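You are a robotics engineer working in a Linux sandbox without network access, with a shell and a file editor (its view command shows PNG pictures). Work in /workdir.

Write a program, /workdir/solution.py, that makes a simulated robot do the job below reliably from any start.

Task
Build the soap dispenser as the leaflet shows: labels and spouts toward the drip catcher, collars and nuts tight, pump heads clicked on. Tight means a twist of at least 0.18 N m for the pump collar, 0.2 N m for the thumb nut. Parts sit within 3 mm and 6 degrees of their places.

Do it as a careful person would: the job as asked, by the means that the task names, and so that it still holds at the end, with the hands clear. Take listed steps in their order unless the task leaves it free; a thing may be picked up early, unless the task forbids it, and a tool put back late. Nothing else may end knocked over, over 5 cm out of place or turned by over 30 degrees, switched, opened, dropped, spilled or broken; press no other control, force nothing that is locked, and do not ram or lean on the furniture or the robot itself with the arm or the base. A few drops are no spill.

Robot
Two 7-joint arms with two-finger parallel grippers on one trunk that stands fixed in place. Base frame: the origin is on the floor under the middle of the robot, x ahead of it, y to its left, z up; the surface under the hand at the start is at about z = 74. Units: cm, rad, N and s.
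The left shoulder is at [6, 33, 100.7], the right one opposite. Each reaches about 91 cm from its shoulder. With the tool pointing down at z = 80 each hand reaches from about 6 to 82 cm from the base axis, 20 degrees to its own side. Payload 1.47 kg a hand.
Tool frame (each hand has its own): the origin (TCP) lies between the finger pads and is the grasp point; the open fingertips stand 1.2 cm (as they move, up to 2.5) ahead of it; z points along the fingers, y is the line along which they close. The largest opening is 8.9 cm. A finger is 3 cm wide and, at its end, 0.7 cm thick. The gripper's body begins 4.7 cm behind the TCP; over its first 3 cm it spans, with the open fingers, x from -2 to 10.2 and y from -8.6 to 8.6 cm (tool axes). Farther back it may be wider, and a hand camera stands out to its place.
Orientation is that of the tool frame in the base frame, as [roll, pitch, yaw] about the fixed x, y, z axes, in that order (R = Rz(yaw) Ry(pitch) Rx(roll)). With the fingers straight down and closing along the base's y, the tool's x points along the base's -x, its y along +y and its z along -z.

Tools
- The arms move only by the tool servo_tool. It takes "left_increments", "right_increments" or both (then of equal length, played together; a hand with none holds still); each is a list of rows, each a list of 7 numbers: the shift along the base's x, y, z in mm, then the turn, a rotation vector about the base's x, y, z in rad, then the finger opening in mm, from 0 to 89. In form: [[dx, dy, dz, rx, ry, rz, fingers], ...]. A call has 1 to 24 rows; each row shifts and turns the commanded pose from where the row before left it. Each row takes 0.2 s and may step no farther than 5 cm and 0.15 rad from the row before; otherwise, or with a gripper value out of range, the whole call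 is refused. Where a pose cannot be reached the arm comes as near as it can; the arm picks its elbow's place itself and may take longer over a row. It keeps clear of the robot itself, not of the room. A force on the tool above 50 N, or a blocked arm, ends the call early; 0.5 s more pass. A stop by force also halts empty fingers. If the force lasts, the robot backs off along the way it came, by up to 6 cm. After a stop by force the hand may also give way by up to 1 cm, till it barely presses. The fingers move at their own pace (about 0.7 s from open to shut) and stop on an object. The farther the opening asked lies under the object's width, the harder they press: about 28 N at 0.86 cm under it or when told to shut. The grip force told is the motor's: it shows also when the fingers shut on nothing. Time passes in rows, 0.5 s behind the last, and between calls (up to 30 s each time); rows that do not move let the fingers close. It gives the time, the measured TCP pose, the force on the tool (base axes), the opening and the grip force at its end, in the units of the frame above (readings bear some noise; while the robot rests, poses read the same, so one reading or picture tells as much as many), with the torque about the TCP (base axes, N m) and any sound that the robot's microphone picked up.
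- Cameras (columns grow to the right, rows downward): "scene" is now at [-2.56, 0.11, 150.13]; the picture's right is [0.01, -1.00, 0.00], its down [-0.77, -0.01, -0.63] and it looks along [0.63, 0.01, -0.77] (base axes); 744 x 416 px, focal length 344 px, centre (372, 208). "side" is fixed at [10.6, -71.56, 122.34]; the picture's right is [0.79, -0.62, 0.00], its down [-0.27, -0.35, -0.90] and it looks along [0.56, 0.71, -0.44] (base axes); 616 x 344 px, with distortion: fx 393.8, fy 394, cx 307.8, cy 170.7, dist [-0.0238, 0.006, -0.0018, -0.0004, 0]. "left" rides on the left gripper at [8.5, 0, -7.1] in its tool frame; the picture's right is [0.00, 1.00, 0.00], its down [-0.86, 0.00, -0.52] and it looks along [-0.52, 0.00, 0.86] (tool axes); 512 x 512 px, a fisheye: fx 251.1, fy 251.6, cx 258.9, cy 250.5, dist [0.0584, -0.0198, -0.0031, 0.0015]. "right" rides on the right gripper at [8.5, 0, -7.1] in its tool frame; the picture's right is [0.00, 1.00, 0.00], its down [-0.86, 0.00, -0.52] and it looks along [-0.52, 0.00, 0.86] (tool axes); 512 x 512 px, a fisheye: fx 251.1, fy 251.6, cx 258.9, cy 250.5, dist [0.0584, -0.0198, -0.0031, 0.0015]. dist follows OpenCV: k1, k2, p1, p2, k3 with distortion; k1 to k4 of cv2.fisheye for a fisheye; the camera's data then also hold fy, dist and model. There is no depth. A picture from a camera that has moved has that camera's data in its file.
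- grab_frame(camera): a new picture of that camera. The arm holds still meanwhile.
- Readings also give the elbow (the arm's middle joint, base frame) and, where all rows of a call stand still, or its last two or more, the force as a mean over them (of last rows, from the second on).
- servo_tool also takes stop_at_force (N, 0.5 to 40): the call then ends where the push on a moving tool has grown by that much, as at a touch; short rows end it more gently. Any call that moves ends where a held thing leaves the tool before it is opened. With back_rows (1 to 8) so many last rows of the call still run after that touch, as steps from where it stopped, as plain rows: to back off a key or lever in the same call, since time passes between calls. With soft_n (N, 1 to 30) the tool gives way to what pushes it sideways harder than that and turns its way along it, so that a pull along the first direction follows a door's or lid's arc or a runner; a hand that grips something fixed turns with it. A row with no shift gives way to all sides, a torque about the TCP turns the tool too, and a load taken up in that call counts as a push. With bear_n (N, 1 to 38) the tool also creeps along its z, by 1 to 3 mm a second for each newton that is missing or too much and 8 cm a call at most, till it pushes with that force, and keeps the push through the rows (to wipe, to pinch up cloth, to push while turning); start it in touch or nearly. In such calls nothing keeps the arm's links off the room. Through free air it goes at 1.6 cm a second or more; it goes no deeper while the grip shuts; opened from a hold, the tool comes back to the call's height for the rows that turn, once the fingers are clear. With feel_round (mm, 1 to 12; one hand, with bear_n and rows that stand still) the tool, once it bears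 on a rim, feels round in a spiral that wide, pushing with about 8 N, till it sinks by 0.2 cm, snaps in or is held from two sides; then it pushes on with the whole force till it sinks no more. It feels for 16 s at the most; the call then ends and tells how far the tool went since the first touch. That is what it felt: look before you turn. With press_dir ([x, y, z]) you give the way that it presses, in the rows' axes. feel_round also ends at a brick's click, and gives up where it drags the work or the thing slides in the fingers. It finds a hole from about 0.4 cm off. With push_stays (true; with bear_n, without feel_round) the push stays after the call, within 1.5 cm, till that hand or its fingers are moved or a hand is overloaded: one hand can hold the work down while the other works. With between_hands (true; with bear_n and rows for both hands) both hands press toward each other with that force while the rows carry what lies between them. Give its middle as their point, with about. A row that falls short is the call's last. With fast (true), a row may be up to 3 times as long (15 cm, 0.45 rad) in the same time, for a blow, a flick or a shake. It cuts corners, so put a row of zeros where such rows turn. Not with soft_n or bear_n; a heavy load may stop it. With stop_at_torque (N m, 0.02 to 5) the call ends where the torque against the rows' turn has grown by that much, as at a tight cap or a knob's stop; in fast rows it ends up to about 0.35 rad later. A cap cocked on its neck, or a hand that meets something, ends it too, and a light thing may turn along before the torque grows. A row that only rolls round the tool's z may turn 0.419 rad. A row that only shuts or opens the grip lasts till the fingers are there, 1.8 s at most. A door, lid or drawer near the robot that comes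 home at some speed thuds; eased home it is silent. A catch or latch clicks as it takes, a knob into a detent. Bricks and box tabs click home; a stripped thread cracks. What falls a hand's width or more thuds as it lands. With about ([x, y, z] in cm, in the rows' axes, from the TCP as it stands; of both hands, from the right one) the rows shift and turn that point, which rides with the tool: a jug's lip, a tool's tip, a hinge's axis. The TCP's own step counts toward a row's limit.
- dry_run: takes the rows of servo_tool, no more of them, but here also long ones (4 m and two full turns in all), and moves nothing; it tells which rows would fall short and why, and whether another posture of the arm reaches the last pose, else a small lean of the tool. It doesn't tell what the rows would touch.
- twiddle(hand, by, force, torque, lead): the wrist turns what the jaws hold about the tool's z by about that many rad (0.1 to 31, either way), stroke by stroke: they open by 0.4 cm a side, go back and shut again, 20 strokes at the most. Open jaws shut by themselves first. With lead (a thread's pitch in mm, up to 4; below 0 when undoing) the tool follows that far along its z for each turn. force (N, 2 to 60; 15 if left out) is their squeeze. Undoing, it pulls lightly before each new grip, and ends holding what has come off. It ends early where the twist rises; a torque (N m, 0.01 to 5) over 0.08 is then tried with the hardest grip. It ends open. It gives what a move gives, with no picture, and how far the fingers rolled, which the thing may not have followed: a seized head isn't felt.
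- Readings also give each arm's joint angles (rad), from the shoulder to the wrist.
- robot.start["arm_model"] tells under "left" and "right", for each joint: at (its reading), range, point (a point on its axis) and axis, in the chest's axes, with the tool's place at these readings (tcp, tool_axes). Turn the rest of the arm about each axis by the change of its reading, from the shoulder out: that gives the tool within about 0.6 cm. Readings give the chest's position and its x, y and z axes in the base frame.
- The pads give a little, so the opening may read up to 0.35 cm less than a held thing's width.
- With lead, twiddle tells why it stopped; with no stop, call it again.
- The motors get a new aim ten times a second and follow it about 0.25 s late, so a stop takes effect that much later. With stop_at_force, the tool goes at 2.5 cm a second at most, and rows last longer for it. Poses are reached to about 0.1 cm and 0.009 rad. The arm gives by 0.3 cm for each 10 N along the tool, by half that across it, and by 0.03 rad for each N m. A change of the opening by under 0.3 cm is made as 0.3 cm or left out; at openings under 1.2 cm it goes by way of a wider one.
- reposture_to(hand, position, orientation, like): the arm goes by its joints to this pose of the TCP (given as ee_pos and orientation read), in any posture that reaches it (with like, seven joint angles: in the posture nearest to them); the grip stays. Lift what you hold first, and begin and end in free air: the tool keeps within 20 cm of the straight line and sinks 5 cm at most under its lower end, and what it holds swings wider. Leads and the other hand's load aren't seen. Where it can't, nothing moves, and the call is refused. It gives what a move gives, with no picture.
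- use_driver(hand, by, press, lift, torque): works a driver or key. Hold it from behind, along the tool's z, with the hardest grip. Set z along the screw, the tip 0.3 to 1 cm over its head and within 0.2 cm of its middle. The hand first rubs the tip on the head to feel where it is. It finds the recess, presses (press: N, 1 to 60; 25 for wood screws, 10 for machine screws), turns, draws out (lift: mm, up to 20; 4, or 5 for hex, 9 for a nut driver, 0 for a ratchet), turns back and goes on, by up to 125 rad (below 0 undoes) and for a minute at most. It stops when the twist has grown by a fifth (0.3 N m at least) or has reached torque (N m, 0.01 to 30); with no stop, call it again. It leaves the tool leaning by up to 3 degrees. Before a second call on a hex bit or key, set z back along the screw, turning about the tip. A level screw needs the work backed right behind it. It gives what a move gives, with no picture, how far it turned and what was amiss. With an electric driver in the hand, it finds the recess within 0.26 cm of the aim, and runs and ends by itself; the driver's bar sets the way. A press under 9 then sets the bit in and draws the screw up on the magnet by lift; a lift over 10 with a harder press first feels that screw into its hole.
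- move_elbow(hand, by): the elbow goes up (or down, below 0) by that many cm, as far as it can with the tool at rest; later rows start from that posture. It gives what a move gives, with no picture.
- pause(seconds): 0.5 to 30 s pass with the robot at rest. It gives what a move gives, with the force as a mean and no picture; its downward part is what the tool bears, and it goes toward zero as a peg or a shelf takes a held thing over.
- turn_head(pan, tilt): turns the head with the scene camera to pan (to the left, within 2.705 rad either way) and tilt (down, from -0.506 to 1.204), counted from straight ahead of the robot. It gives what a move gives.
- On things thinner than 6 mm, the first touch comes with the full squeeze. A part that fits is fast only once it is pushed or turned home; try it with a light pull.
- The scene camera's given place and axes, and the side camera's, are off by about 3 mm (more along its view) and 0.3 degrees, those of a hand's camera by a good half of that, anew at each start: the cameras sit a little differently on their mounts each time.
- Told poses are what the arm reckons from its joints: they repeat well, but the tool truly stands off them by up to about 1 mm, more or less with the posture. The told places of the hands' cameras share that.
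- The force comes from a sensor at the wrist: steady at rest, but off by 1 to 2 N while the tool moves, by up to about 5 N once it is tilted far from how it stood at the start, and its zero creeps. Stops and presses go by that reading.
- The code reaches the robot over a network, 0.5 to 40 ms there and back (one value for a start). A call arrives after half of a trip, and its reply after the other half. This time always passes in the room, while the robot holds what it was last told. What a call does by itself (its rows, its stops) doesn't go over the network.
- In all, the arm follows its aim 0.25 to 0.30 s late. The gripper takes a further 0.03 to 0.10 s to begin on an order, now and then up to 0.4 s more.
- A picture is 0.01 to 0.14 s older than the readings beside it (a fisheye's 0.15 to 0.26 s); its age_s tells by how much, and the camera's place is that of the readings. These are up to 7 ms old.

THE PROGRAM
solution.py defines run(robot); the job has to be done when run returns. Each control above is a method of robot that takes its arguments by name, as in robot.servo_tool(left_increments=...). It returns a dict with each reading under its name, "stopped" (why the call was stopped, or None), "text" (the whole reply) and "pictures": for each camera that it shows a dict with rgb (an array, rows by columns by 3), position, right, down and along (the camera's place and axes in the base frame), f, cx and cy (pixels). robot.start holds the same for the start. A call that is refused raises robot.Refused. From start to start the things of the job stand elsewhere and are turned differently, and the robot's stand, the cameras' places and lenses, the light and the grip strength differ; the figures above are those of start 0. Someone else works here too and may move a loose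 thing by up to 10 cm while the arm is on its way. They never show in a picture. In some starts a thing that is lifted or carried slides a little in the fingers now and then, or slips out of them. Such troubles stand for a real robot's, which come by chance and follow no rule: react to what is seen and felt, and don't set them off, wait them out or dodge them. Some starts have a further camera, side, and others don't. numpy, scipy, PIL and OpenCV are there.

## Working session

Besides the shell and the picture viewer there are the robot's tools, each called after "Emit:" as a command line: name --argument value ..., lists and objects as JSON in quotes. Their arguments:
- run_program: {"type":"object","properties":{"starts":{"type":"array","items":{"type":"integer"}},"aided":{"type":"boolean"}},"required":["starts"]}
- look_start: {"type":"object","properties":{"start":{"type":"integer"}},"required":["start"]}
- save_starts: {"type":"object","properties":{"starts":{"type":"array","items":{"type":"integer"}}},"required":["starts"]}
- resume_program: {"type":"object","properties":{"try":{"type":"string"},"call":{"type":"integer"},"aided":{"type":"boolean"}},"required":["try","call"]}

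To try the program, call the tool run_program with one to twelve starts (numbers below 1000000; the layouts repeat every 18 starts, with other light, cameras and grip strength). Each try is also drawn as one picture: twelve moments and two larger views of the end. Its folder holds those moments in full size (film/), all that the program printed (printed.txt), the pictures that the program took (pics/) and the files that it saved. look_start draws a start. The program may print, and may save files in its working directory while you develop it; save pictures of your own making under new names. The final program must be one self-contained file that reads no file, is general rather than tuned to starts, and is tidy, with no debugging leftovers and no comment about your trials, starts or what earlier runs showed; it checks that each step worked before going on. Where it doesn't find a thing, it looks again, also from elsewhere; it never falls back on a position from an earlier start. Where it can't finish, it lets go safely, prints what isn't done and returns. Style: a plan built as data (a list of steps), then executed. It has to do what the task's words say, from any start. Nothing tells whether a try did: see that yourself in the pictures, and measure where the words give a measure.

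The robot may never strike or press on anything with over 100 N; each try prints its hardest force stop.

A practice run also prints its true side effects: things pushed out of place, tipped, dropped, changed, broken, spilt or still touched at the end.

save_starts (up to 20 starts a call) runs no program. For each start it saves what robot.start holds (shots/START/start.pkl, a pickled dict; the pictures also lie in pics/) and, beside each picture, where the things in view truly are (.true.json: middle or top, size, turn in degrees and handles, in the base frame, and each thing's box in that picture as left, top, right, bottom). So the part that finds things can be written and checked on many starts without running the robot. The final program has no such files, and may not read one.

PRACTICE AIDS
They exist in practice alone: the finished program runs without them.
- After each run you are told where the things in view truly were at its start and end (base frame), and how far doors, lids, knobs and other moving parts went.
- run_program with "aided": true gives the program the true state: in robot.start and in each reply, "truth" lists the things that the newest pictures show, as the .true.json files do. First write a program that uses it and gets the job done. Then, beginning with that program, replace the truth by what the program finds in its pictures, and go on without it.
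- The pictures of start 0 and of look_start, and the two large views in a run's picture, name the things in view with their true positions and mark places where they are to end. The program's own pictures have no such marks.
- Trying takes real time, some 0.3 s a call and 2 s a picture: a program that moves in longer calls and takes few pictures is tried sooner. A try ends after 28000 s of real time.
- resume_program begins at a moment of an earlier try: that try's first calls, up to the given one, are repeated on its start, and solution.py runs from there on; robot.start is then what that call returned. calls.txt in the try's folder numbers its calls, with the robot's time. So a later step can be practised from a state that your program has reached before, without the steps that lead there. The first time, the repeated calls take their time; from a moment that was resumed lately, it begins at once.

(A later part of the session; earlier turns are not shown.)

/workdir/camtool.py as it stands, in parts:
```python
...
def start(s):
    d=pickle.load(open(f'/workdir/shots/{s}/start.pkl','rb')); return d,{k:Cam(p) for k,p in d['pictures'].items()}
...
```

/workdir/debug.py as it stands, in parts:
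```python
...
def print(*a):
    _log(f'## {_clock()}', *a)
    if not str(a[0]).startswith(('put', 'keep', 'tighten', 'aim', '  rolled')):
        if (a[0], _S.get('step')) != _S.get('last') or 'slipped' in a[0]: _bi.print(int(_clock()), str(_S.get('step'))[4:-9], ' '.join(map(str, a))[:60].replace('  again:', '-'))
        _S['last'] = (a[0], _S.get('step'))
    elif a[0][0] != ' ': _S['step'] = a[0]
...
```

View /workdir/runs/039_start233/film.png

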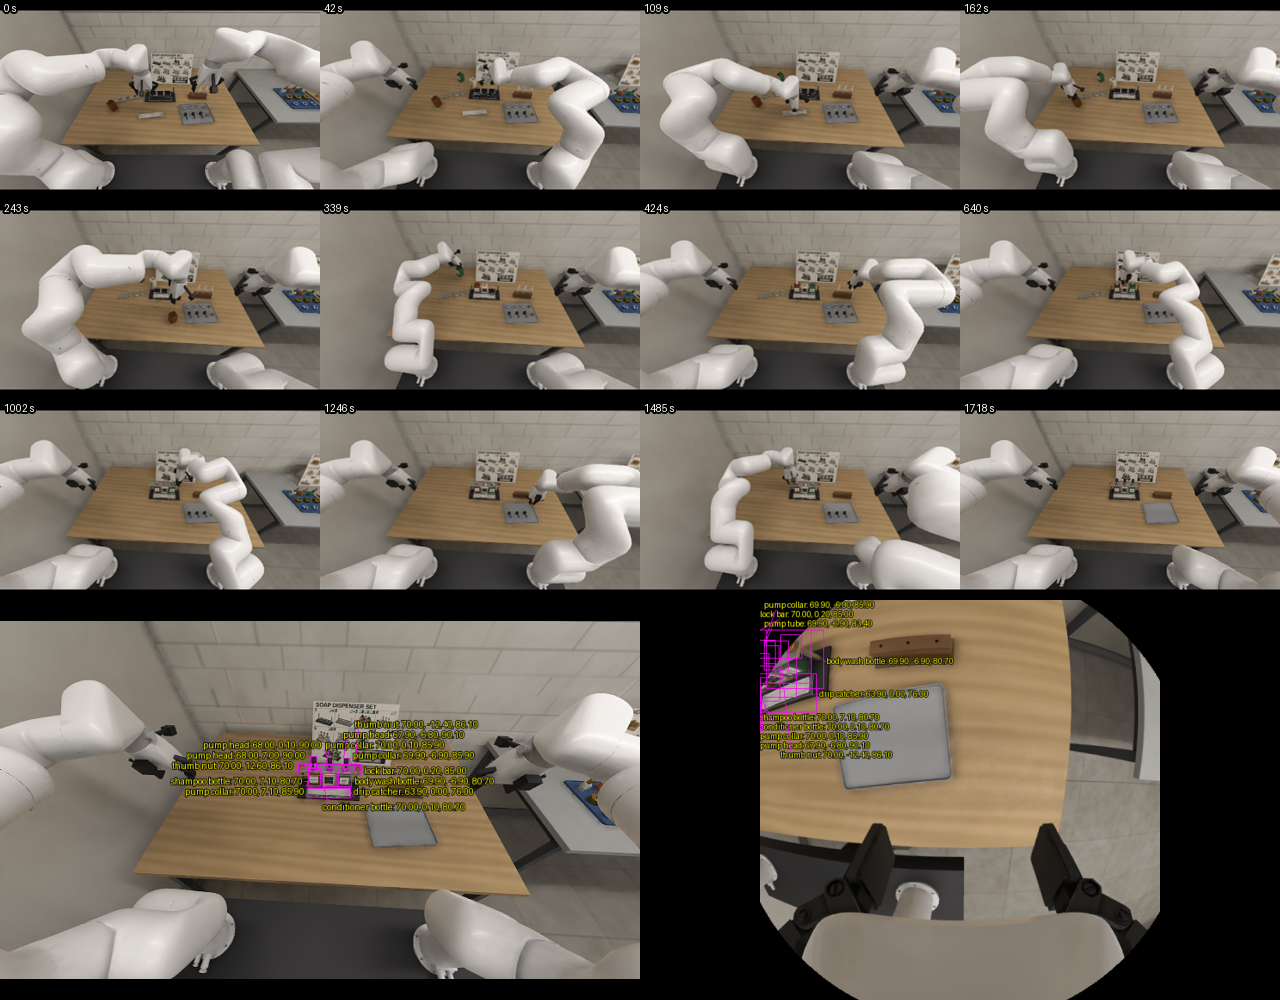

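View /workdir/runs/039_start235/film.png

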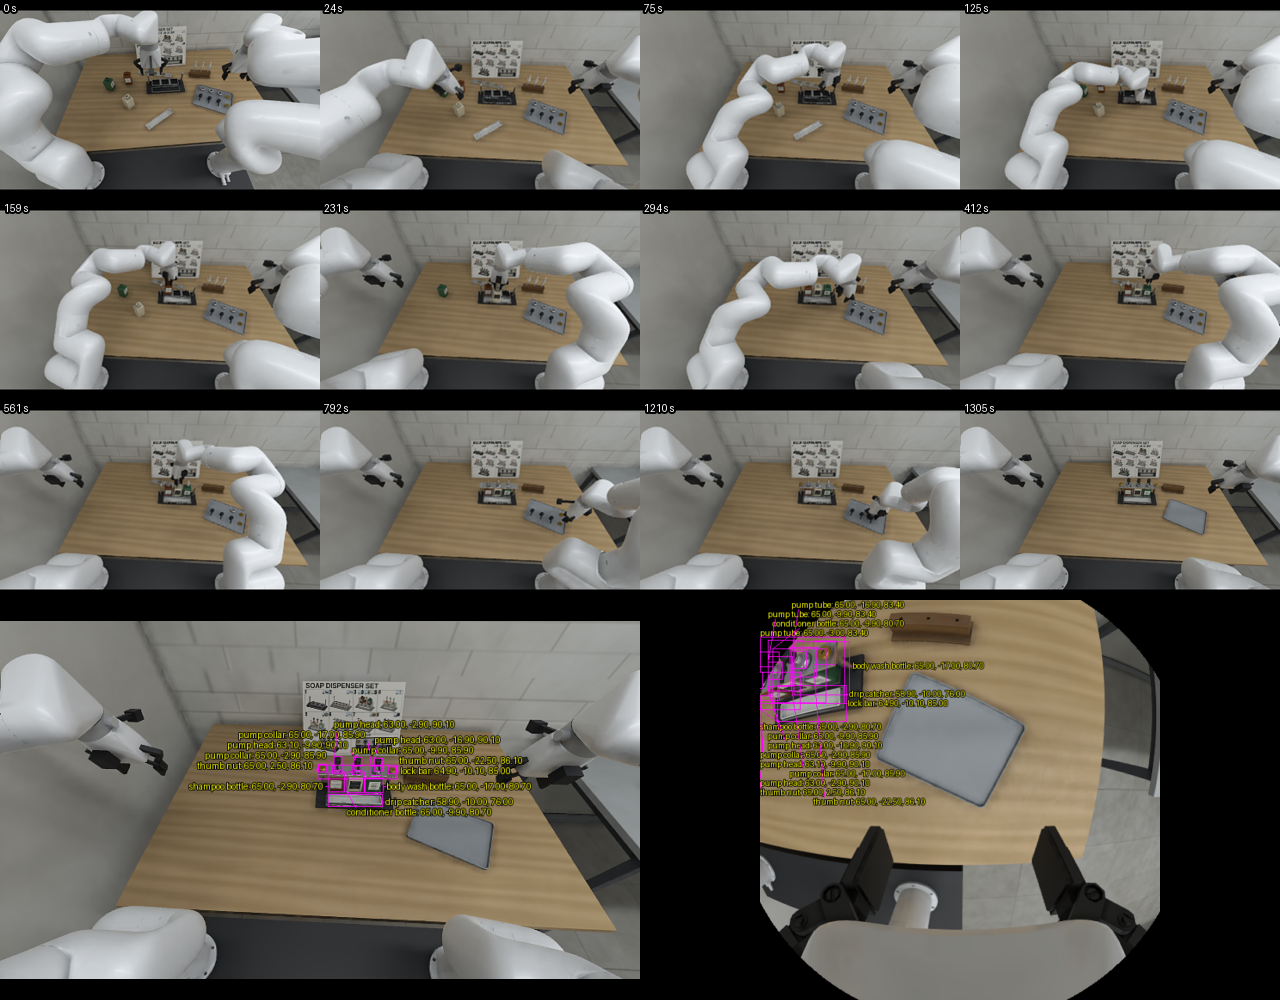

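```bash
cd /workdir && sed -n 1596,1645p solution.py; sed -n 2036,2099p solution.py; cat runs/039_start235/printed.txt | tail -12; ls runs/039_start235/pics | tail -12; sed -n 335,389p runs/039_start235/calls.txt | tr '\n' ';'
```

```text
    """Where a part's foot first comes to rest, in the frame of the dispenser's base."""
    name: str
    kind: Kind
    x: float
    y: float
    z: float
    on: "Place" = None         # the part it goes onto, if not the base
    sink: float = 0.0          # how much lower it sits once screwed or clicked home
    lead: float = 0.0          # its thread's pitch
    torque: float = 0.0
    push: float = 0.0


@dataclass
class Hold:
    """A thing in a hand."""
    arm: Arm
    thing: Thing
    handling: Handling
    pose: np.ndarray           # in the tool frame
    origin: np.ndarray         # where it was picked up
    clear: float               # the height of the tool at which the thing is free to move sideways
    returns: int = 0           # how often putting it back has been tried


STOCK = (("shampoo", SHAMPOO, 1), ("conditioner", CONDITIONER, 1), ("body wash", BODY_WASH, 1),
         ("lock bar", BAR, 1), ("drip catcher", CATCHER, 1), ("pump tube", TUBE, 3),
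         ("thumb nut", NUT, 2), ("pump head", HEAD, 3), ("pump collar", COLLAR, 3))
STATIONS = (("left", 68, 34), ("left", 44, 12), ("right", 60, -30), ("right", 68, -2))
MORE_STATIONS = (("right", 42, -10), ("right", 45, -45), ("right", 75, -35),
                 ("left", 76, 12), ("left", 76, 48), ("left", 46, 46))
PARKED = {hand: tool_pose((42, 46 * SIDE[hand], 106, 0, rad(15), 0)) for hand in HANDS}
ATTEMPTS = 16


class Builder:
    def __init__(self, robot):
        self.robot, self.world = robot, World()
        readings = {key: value for key, value in robot.start.items() if key != "pictures"}
        self.arms = {hand: Arm(robot, hand, readings) for hand in HANDS}
        self.active = self.hold = self.base = None
        self.built = {}

    # ---- getting about

    def go(self, arm, goal, backs=(0, 10)):
        skin, load, things = hand_skin(round(max(arm.opening, arm.width), 1)), None, self.world.things
        if self.hold:
            load, things = apply(self.hold.pose, self.hold.thing.kind.shape.skin), self.world.others(self.hold.thing)
            skin = np.vstack([skin, load])
        if later.toward(goal) or later.aside():
            return True
        leg = Planner(thing, self.world.others(thing)).aside()
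        move = (thing, leg) if leg else self.in_the_way(thing, goal)
        if move:
            self.move_aside(*move)
        return not move

    def put(self, place):
        """Move a part one leg toward its place; tells whether it is there."""
        goal = self.goal(place)
        thing, leg = self.next_move(self.loose_parts(place.kind), goal)
        if not leg.last:
            self.move_aside(thing, leg)
            return False
        self.pick(thing, leg)
        self.set_down(leg.goal, leg.handling.entry, self.built.get(place.on, self.base))
        if place.push:
            self.click_on(place)
        sunk = -place.sink * UP * bool(place.push)
        self.let_go(shifted(leg.goal, sunk))
        if thing.kind in BOTTLES:
            thing.faced = False
            if not self.find_label(thing) or abs(wrap(yaw_of(thing.pose) - yaw_of(goal))) > rad(45):
                raise Setback(f"the label of the {thing.name} doesn't face the drip catcher")
        thing.pose = upright(*goal[:3, 3] + sunk, yaw_of(thing.pose))
        thing.loose, self.built[place] = False, thing
        return True

    def recheck(self, place):
        """See that a part which lies loosely in its seat hasn't been jolted out of it, else put it back."""
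        if place not in self.built:
            self.put(place)
            return False
        thing, goal = self.built[place], self.goal(place)
        for offset in ((-8, 0, 22), (-6, 7, 22)):
            mark, _, pose = self.world.check(thing, self.peek(goal[:3, 3] + offset))
            if mark > SEEN and apart(pose, goal) < 0.35:
                return True
        del self.built[place]
        thing.loose, thing.sure = True, False
        raise Setback(f"the {place.name} has left its seat")

    def aim_spout(self, place):
        """Turn a clicked-on head till its spout points at the drip catcher."""
        thing, goal = self.built[place], shifted(self.goal(place), -place.sink * UP)
        if abs(wrap(yaw_of(thing.pose) - yaw_of(goal))) < rad(3):
            return True
        leg = Planner(thing, self.world.others(thing)).direct(goal[None])
        if not leg:
            raise Setback(f"no hand gets at the {place.name}")
        self.grasp(thing, leg)
        self.hold.arm.glide(upright(*thing.pose[:3, 3], yaw_of(goal)) @ inverse(self.hold.pose), pace=0.5)
        self.let_go(goal)
        return False

    def click_on(self, place):
        arm, home = self.hold.arm, self.goal(place)[2, 3] - place.sink
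        for force in (place.push, place.push + 6):
            arm.press(force)
            if "snap" in arm.heard or "click" in arm.heard or (arm.pose @ self.hold.pose)[2, 3] < home + 0.1:
                return
        raise Setback(f"the {place.name} doesn't click on")

put the lock bar in place
put the right thumb nut in place
tighten the right thumb nut
put the left thumb nut in place
tighten the left thumb nut
put the shampoo head in place
aim the spout of the shampoo head
put the conditioner head in place
aim the spout of the conditioner head
put the body wash head in place
aim the spout of the body wash head
The dispenser is built.
418_right.json
418_right.png
420_right.json
420_right.png
425_right.json
425_right.png
427_right.json
427_right.png
430_right.json
430_right.png
436_right.json
436_right.png
335 1197.5 s servo_tool;336 1197.5 s grab_frame;337 1202.8 s servo_tool;338 1202.8 s grab_frame;339 1204.5 s servo_tool;340 1209.9 s servo_tool;341 1210.8 s servo_tool;342 1210.8 s grab_frame;343 1212.2 s servo_tool;344 1212.2 s grab_frame;345 1214.6 s servo_tool;346 1220.0 s servo_tool;347 1221.0 s servo_tool;348 1221.0 s grab_frame;349 1222.8 s servo_tool;350 1227.1 s servo_tool;351 1228.8 s servo_tool;352 1231.0 s servo_tool;353 1233.6 s servo_tool;354 1233.6 s grab_frame;355 1238.5 s servo_tool;356 1238.5 s grab_frame;357 1240.1 s servo_tool;358 1245.5 s servo_tool;359 1246.4 s servo_tool;360 1246.4 s grab_frame;361 1248.0 s servo_tool;362 1248.0 s grab_frame;363 1250.4 s servo_tool;364 1255.2 s servo_tool;365 1255.2 s grab_frame;366 1257.1 s servo_tool;367 1261.3 s servo_tool;368 1263.1 s servo_tool;369 1264.9 s servo_tool;370 1267.4 s servo_tool;371 1267.4 s grab_frame;372 1271.7 s servo_tool;373 1271.7 s grab_frame;374 1273.3 s servo_tool;375 1278.7 s servo_tool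;376 1279.6 s servo_tool;377 1279.6 s grab_frame;378 1281.2 s servo_tool;379 1281.2 s grab_frame;380 1283.6 s servo_tool;381 1287.6 s servo_tool;382 1287.6 s grab_frame;383 1290.0 s servo_tool;384 1294.3 s servo_tool;385 1296.0 s servo_tool;386 1297.8 s servo_tool;387 1300.4 s servo_tool;388 1300.4 s grab_frame;389 1304.8 s servo_tool;
```

```bash
cd /workdir && cat build.sh; ls src; grep -l -i "snap" runs/03[67]*/printed.txt | head; grep -i -h "snap" runs/037_start13[01]/printed.txt | cut -c1-300 | head -12; ls runs/039_start235/pics/*.true.json 2>/dev/null | tail -3
```

```text
#!/bin/bash
cd /workdir; cat src/[a-k]_*.py > solution.py; [ "$1" = d ] && cat debug.py >> solution.py; [ -n "$2" ] && cat $2 >> solution.py; python -c "import ast;ast.parse(open('solution.py').read())" && wc -l solution.py
a_geom.py
b_shape.py
c_view.py
d_parts.py
e_find.py
f_hand.py
g_world.py
h_plan.py
i_arm.py
j_job.py
k_main.py
```

```bash
cd /workdir && grep -n "Place(" -A1 solution.py | cut -c1-170; cp solution.py /tmp/final_solution.py; md5sum solution.py
cat > solution.py <<'EOF'
def run(robot):
    print(robot.start["text"])
EOF
```

```text
2163:    catcher = Place("drip catcher", CATCHER, WELL_X, 0, POCKET_FLOOR)
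2164:    bottles = [Place(f"{name} bottle", kind, 0, y, POCKET_FLOOR) for name, kind, y in rows]
2165:    tubes = [Place(f"{name} tube", TUBE, 0, y, 2.7, bottle) for (name, _, y), bottle in zip(rows, bottles)]
2166:    collars = [Place(f"{name} collar", COLLAR, 0, y, 11.6, tube, sink=0.6, lead=0.3, torque=0.25)
2167-               for (name, _, y), tube in zip(rows, tubes)]
2168:    bar = Place("lock bar", BAR, 0, 0, 10.55)
2169:    nuts = [Place(f"{side} thumb nut", NUT, 0, SIDE[side] * POST_Y, 12.0, sink=0.6, lead=0.1, torque=0.28)
2170-            for side in ("right", "left")]
2171:    heads = [Place(f"{name} head", HEAD, 0, y, 15.5, tube, sink=0.55, push=22)
2172-             for (name, _, y), tube in zip(rows, tubes)]
3b85b909e39520000c7291e46d1b33ef  solution.py
```

Emit:
resume_program --try "runs/039_start235" --call 385

```text
start 235: the program ran to its end; ended at 1296 s after 0 calls; force stops 0; side effects: dp head0 is still touched; picture: runs/040_start235/film.png
truly, at the start (base frame, cm): shampoo bottle middle [68.9, 18.2, 79.5], turned -87.0 degrees; pump tube middle [73.4, -34.0, 81.3], turned 82.0 degrees; conditioner bottle middle [47.1, 16.5, 79.5], turned 42.0 degrees; pump tube middle [72.6, -39.4, 81.3], turned 82.0 degrees; body wash bottle middle [63.9, 31.6, 79.5], turned -16.0 degrees; pump tube middle [71.9, -44.9, 81.3], turned 82.0 degrees; lock bar middle [77.2, -2.6, 74.4], turned -104.0 degrees; drip catcher middle [34.9, -3.7, 74.8], turned 124.0 degrees; pump collar middle [57.4, -37.8, 75.2], turned 64.0 degrees; pump head middle [49.3, -33.9, 75.4], turned -116.0 degrees; pump collar middle [54.7, -43.5, 75.2], turned 64.0 degrees; pump head middle [46.5, -39.6, 75.4], turned -116.0 degrees; pump collar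 middle [51.9, -49.3, 75.2], turned 64.0 degrees; pump head middle [43.8, -45.4, 75.4], turned -116.0 degrees; thumb nut middle [48.5, -54.0, 75.1], turned 64.0 degrees; thumb nut middle [41.3, -50.5, 75.1], turned 64.0 degrees
truly, at the end (base frame, cm): shampoo bottle middle [65.0, -2.9, 80.7], turned -90.0 degrees; pump tube middle [65.0, -3.0, 83.4], turned 113.0 degrees; conditioner bottle middle [65.0, -9.9, 80.7], turned -90.0 degrees; pump tube middle [65.0, -9.9, 83.4], turned 111.0 degrees; body wash bottle middle [65.0, -17.0, 80.7], turned -89.0 degrees; pump tube middle [65.1, -16.9, 83.5], turned 98.0 degrees; lock bar middle [64.9, -10.1, 85.0], turned -90.0 degrees; drip catcher middle [58.9, -10.0, 76.0], turned 90.0 degrees; pump collar middle [65.0, -9.9, 85.9], turned 88.0 degrees; pump head middle [63.2, -16.9, 90.1], turned -90.0 degrees; pump collar middle [65.0, -2.9, 85.9], turned 90.0 degrees; pump head middle [63.1, -9.9, 90.1], turned -90.0 degrees; pump collar middle [65.1, -17.0, 85.9], turned 76.0 degrees; pump head middle [63.0, -2.9, 90.1], turned -91.0 degrees; thumb nut middle [65.0, 2.5, 86.1], turned 19.0 degrees; thumb nut middle [65.0, -22.5, 86.1], turned 33.0 degrees
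clock: 1296.0
left_ee_pos: [41.96, 46.05, 106.0]
left_orientation: [-3.138, -0.257, -0.003]
left_ft_force: [1.2, -0.8, -0.2]
left_mean force: [1.19, -0.9, -0.18]
left_torque: [0.13, 0.15, 0.02]
left_grip_width: 8.88
left_grip_force: 0.1
left_joint angles: [0.009, -0.555, -0.325, 2.33, -0.11, 1.096, -0.257]
left_elbow: [-5.2, 34.81, 128.19]
right_ee_pos: [65.13, -16.87, 91.96]
right_orientation: [3.138, -0.005, 0.347]
right_ft_force: [-6.4, -3.5, 16.2]
right_mean force: [-4.29, -2.39, 11.18]
right_torque: [-0.07, 0.14, 0.01]
right_grip_width: 2.4
right_grip_force: 27.7
right_joint angles: [0.168, 0.525, 0.131, 1.47, -0.075, 1.147, -0.037]
right_elbow: [24.8, -29.07, 123.4]
right joints allow a turn about the tool's z of: [3.316, -3.316]
chest position: [-0.06, -0.01, 100.71]
chest axes: [[1.0, 0.0, 0.0005], [0.0, 1.0, 0.0], [-0.0005, 0.0, 1.0]]
head pan, tilt: [0.049, 0.881]
heard: snap
```

Emit:
resume_program --try "runs/039_start235" --call 334

```text
start 235: the program ran to its end; ended at 1195 s after 0 calls; force stops 0; side effects: none; picture: runs/041_start235/film.png
truly, at the start (base frame, cm): shampoo bottle middle [68.9, 18.2, 79.5], turned -87.0 degrees; pump tube middle [73.4, -34.0, 81.3], turned 82.0 degrees; conditioner bottle middle [47.1, 16.5, 79.5], turned 42.0 degrees; pump tube middle [72.6, -39.4, 81.3], turned 82.0 degrees; body wash bottle middle [63.9, 31.6, 79.5], turned -16.0 degrees; pump tube middle [71.9, -44.9, 81.3], turned 82.0 degrees; lock bar middle [77.2, -2.6, 74.4], turned -104.0 degrees; drip catcher middle [34.9, -3.7, 74.8], turned 124.0 degrees; pump collar middle [57.4, -37.8, 75.2], turned 64.0 degrees; pump head middle [49.3, -33.9, 75.4], turned -116.0 degrees; pump collar middle [54.7, -43.5, 75.2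], turned 64.0 degrees; pump head middle [46.5, -39.6, 75.4], turned -116.0 degrees; pump collar middle [51.9, -49.3, 75.2], turned 64.0 degrees; pump head middle [43.8, -45.4, 75.4], turned -116.0 degrees; thumb nut middle [48.5, -54.0, 75.1], turned 64.0 degrees; thumb nut middle [41.3, -50.5, 75.1], turned 64.0 degrees
truly, at the end (base frame, cm): shampoo bottle middle [65.0, -3.0, 80.7], turned -89.0 degrees; pump tube middle [65.0, -3.0, 83.4], turned 114.0 degrees; conditioner bottle middle [65.0, -10.0, 80.7], turned -89.0 degrees; pump tube middle [65.1, -10.0, 83.4], turned 112.0 degrees; body wash bottle middle [65.0, -17.0, 80.7], turned -89.0 degrees; pump tube middle [65.0, -16.9, 83.4], turned 99.0 degrees; lock bar middle [64.9, -10.1, 85.0], turned -90.0 degrees; drip catcher middle [58.9, -10.0, 76.0], turned 90.0 degrees; pump collar middle [65.0, -10.0, 85.9], turned 88.0 degrees; pump head middle [49.3, -33.9, 75.4], turned -116.0 degrees; pump collar middle [65.0, -3.0, 85.9], turned 91.0 degrees; pump head middle [46.5, -39.6, 75.4], turned -116.0 degrees; pump collar middle [65.0, -17.0, 85.9], turned 76.0 degrees; pump head middle [43.8, -45.4, 75.4], turned -116.0 degrees; thumb nut middle [65.0, 2.5, 86.1], turned 19.0 degrees; thumb nut middle [65.0, -22.5, 86.1], turned 33.0 degrees
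clock: 1195.0
left_ee_pos: [42.01, 46.05, 105.98]
left_orientation: [-3.138, -0.257, -0.003]
left_ft_force: [1.4, -0.8, 0.1]
left_mean force: [1.31, -0.79, 0.11]
left_torque: [0.12, 0.18, 0.02]
left_grip_width: 8.88
left_grip_force: 0.1
left_joint angles: [0.009, -0.555, -0.326, 2.33, -0.11, 1.096, -0.255]
left_elbow: [-5.2, 34.81, 128.19]
right_ee_pos: [65.0, 2.57, 88.26]
right_orientation: [3.136, -0.004, 1.133]
right_ft_force: [-0.1, 0.0, -0.6]
right_mean force: [-0.07, 0.12, -0.38]
right_torque: [-0.01, -0.02, 0.01]
right_grip_width: 3.92
right_grip_force: 0.1
right_joint angles: [0.421, 0.904, 0.241, 0.96, -0.199, 1.293, -0.506]
right_elbow: [29.4, -21.17, 114.8]
chest position: [-0.01, -0.01, 100.71]
chest axes: [[1.0, 0.0, 0.0], [0.0, 1.0, 0.0], [0.0, 0.0, 1.0]]
head pan, tilt: [0.049, 0.881]
fingers rolled: 7.959
strokes: 5
stopped: the twist at the wrist rose to the torque asked for
```

```bash
cd /workdir && cp /tmp/final_solution.py solution.py && md5sum solution.py && cmp solution.py runs/039_start235/solution.py && echo restored
```

```text
3b85b909e39520000c7291e46d1b33ef  solution.py
restored
```

```bash
cd /workdir && md5sum solution.py runs/03[89]_*/solution.py | awk '{print $1}' | sort | uniq -c; for d in runs/03[89]_*; do awk -v d=$d '/again|while clearing|not done|Not done/{print d": ["prev"]"$0; next}{prev=$0}' $d/printed.txt; done; grep -l "The dispenser is built" runs/03[89]_*/printed.txt | wc -l
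```

```text
     25 3b85b909e39520000c7291e46d1b33ef
runs/038_start201: [put the drip catcher in place]  again: it has been moved
runs/038_start201: [put the shampoo bottle in place]  again: it slipped out of the fingers
runs/038_start201: [put the left thumb nut in place]  again: it slipped out of the fingers
runs/038_start203: [put the conditioner collar in place]  again: it has been moved
runs/038_start204: [put the shampoo bottle in place]  again: the label of the shampoo wasn't to be seen
runs/038_start207: [put the conditioner collar in place]  again: it has been moved
runs/038_start208: [put the shampoo head in place]  again: it has been moved
runs/038_start209: [put the lock bar in place]  again: it has been moved
runs/039_start212: [put the right thumb nut in place]  again: it slipped out of the fingers
runs/039_start213: [put the right thumb nut in place]  again: it has been moved
runs/039_start214: [put the lock bar in place]  again: the fingers didn't shut on it
runs/039_start215: [put the lock bar in place]  again: it slipped out of the fingers
runs/039_start215: [put the right thumb nut in place]  again: it slipped out of the fingers
runs/039_start216: [put the conditioner bottle in place]  again: the conditioner doesn't go down to its seat
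runs/039_start216: [put the conditioner bottle in place]  again: it slipped out of the fingers
runs/039_start232: [put the lock bar in place]  again: it has been moved
runs/039_start233: [put the shampoo bottle in place]  again: it slipped out of the fingers
runs/039_start233: [put the left thumb nut in place]  again: it has been moved
runs/039_start233: [put the left thumb nut in place]  again: it slipped out of the fingers
runs/039_start234: [put the conditioner collar in place]  again: it has been moved
24
```

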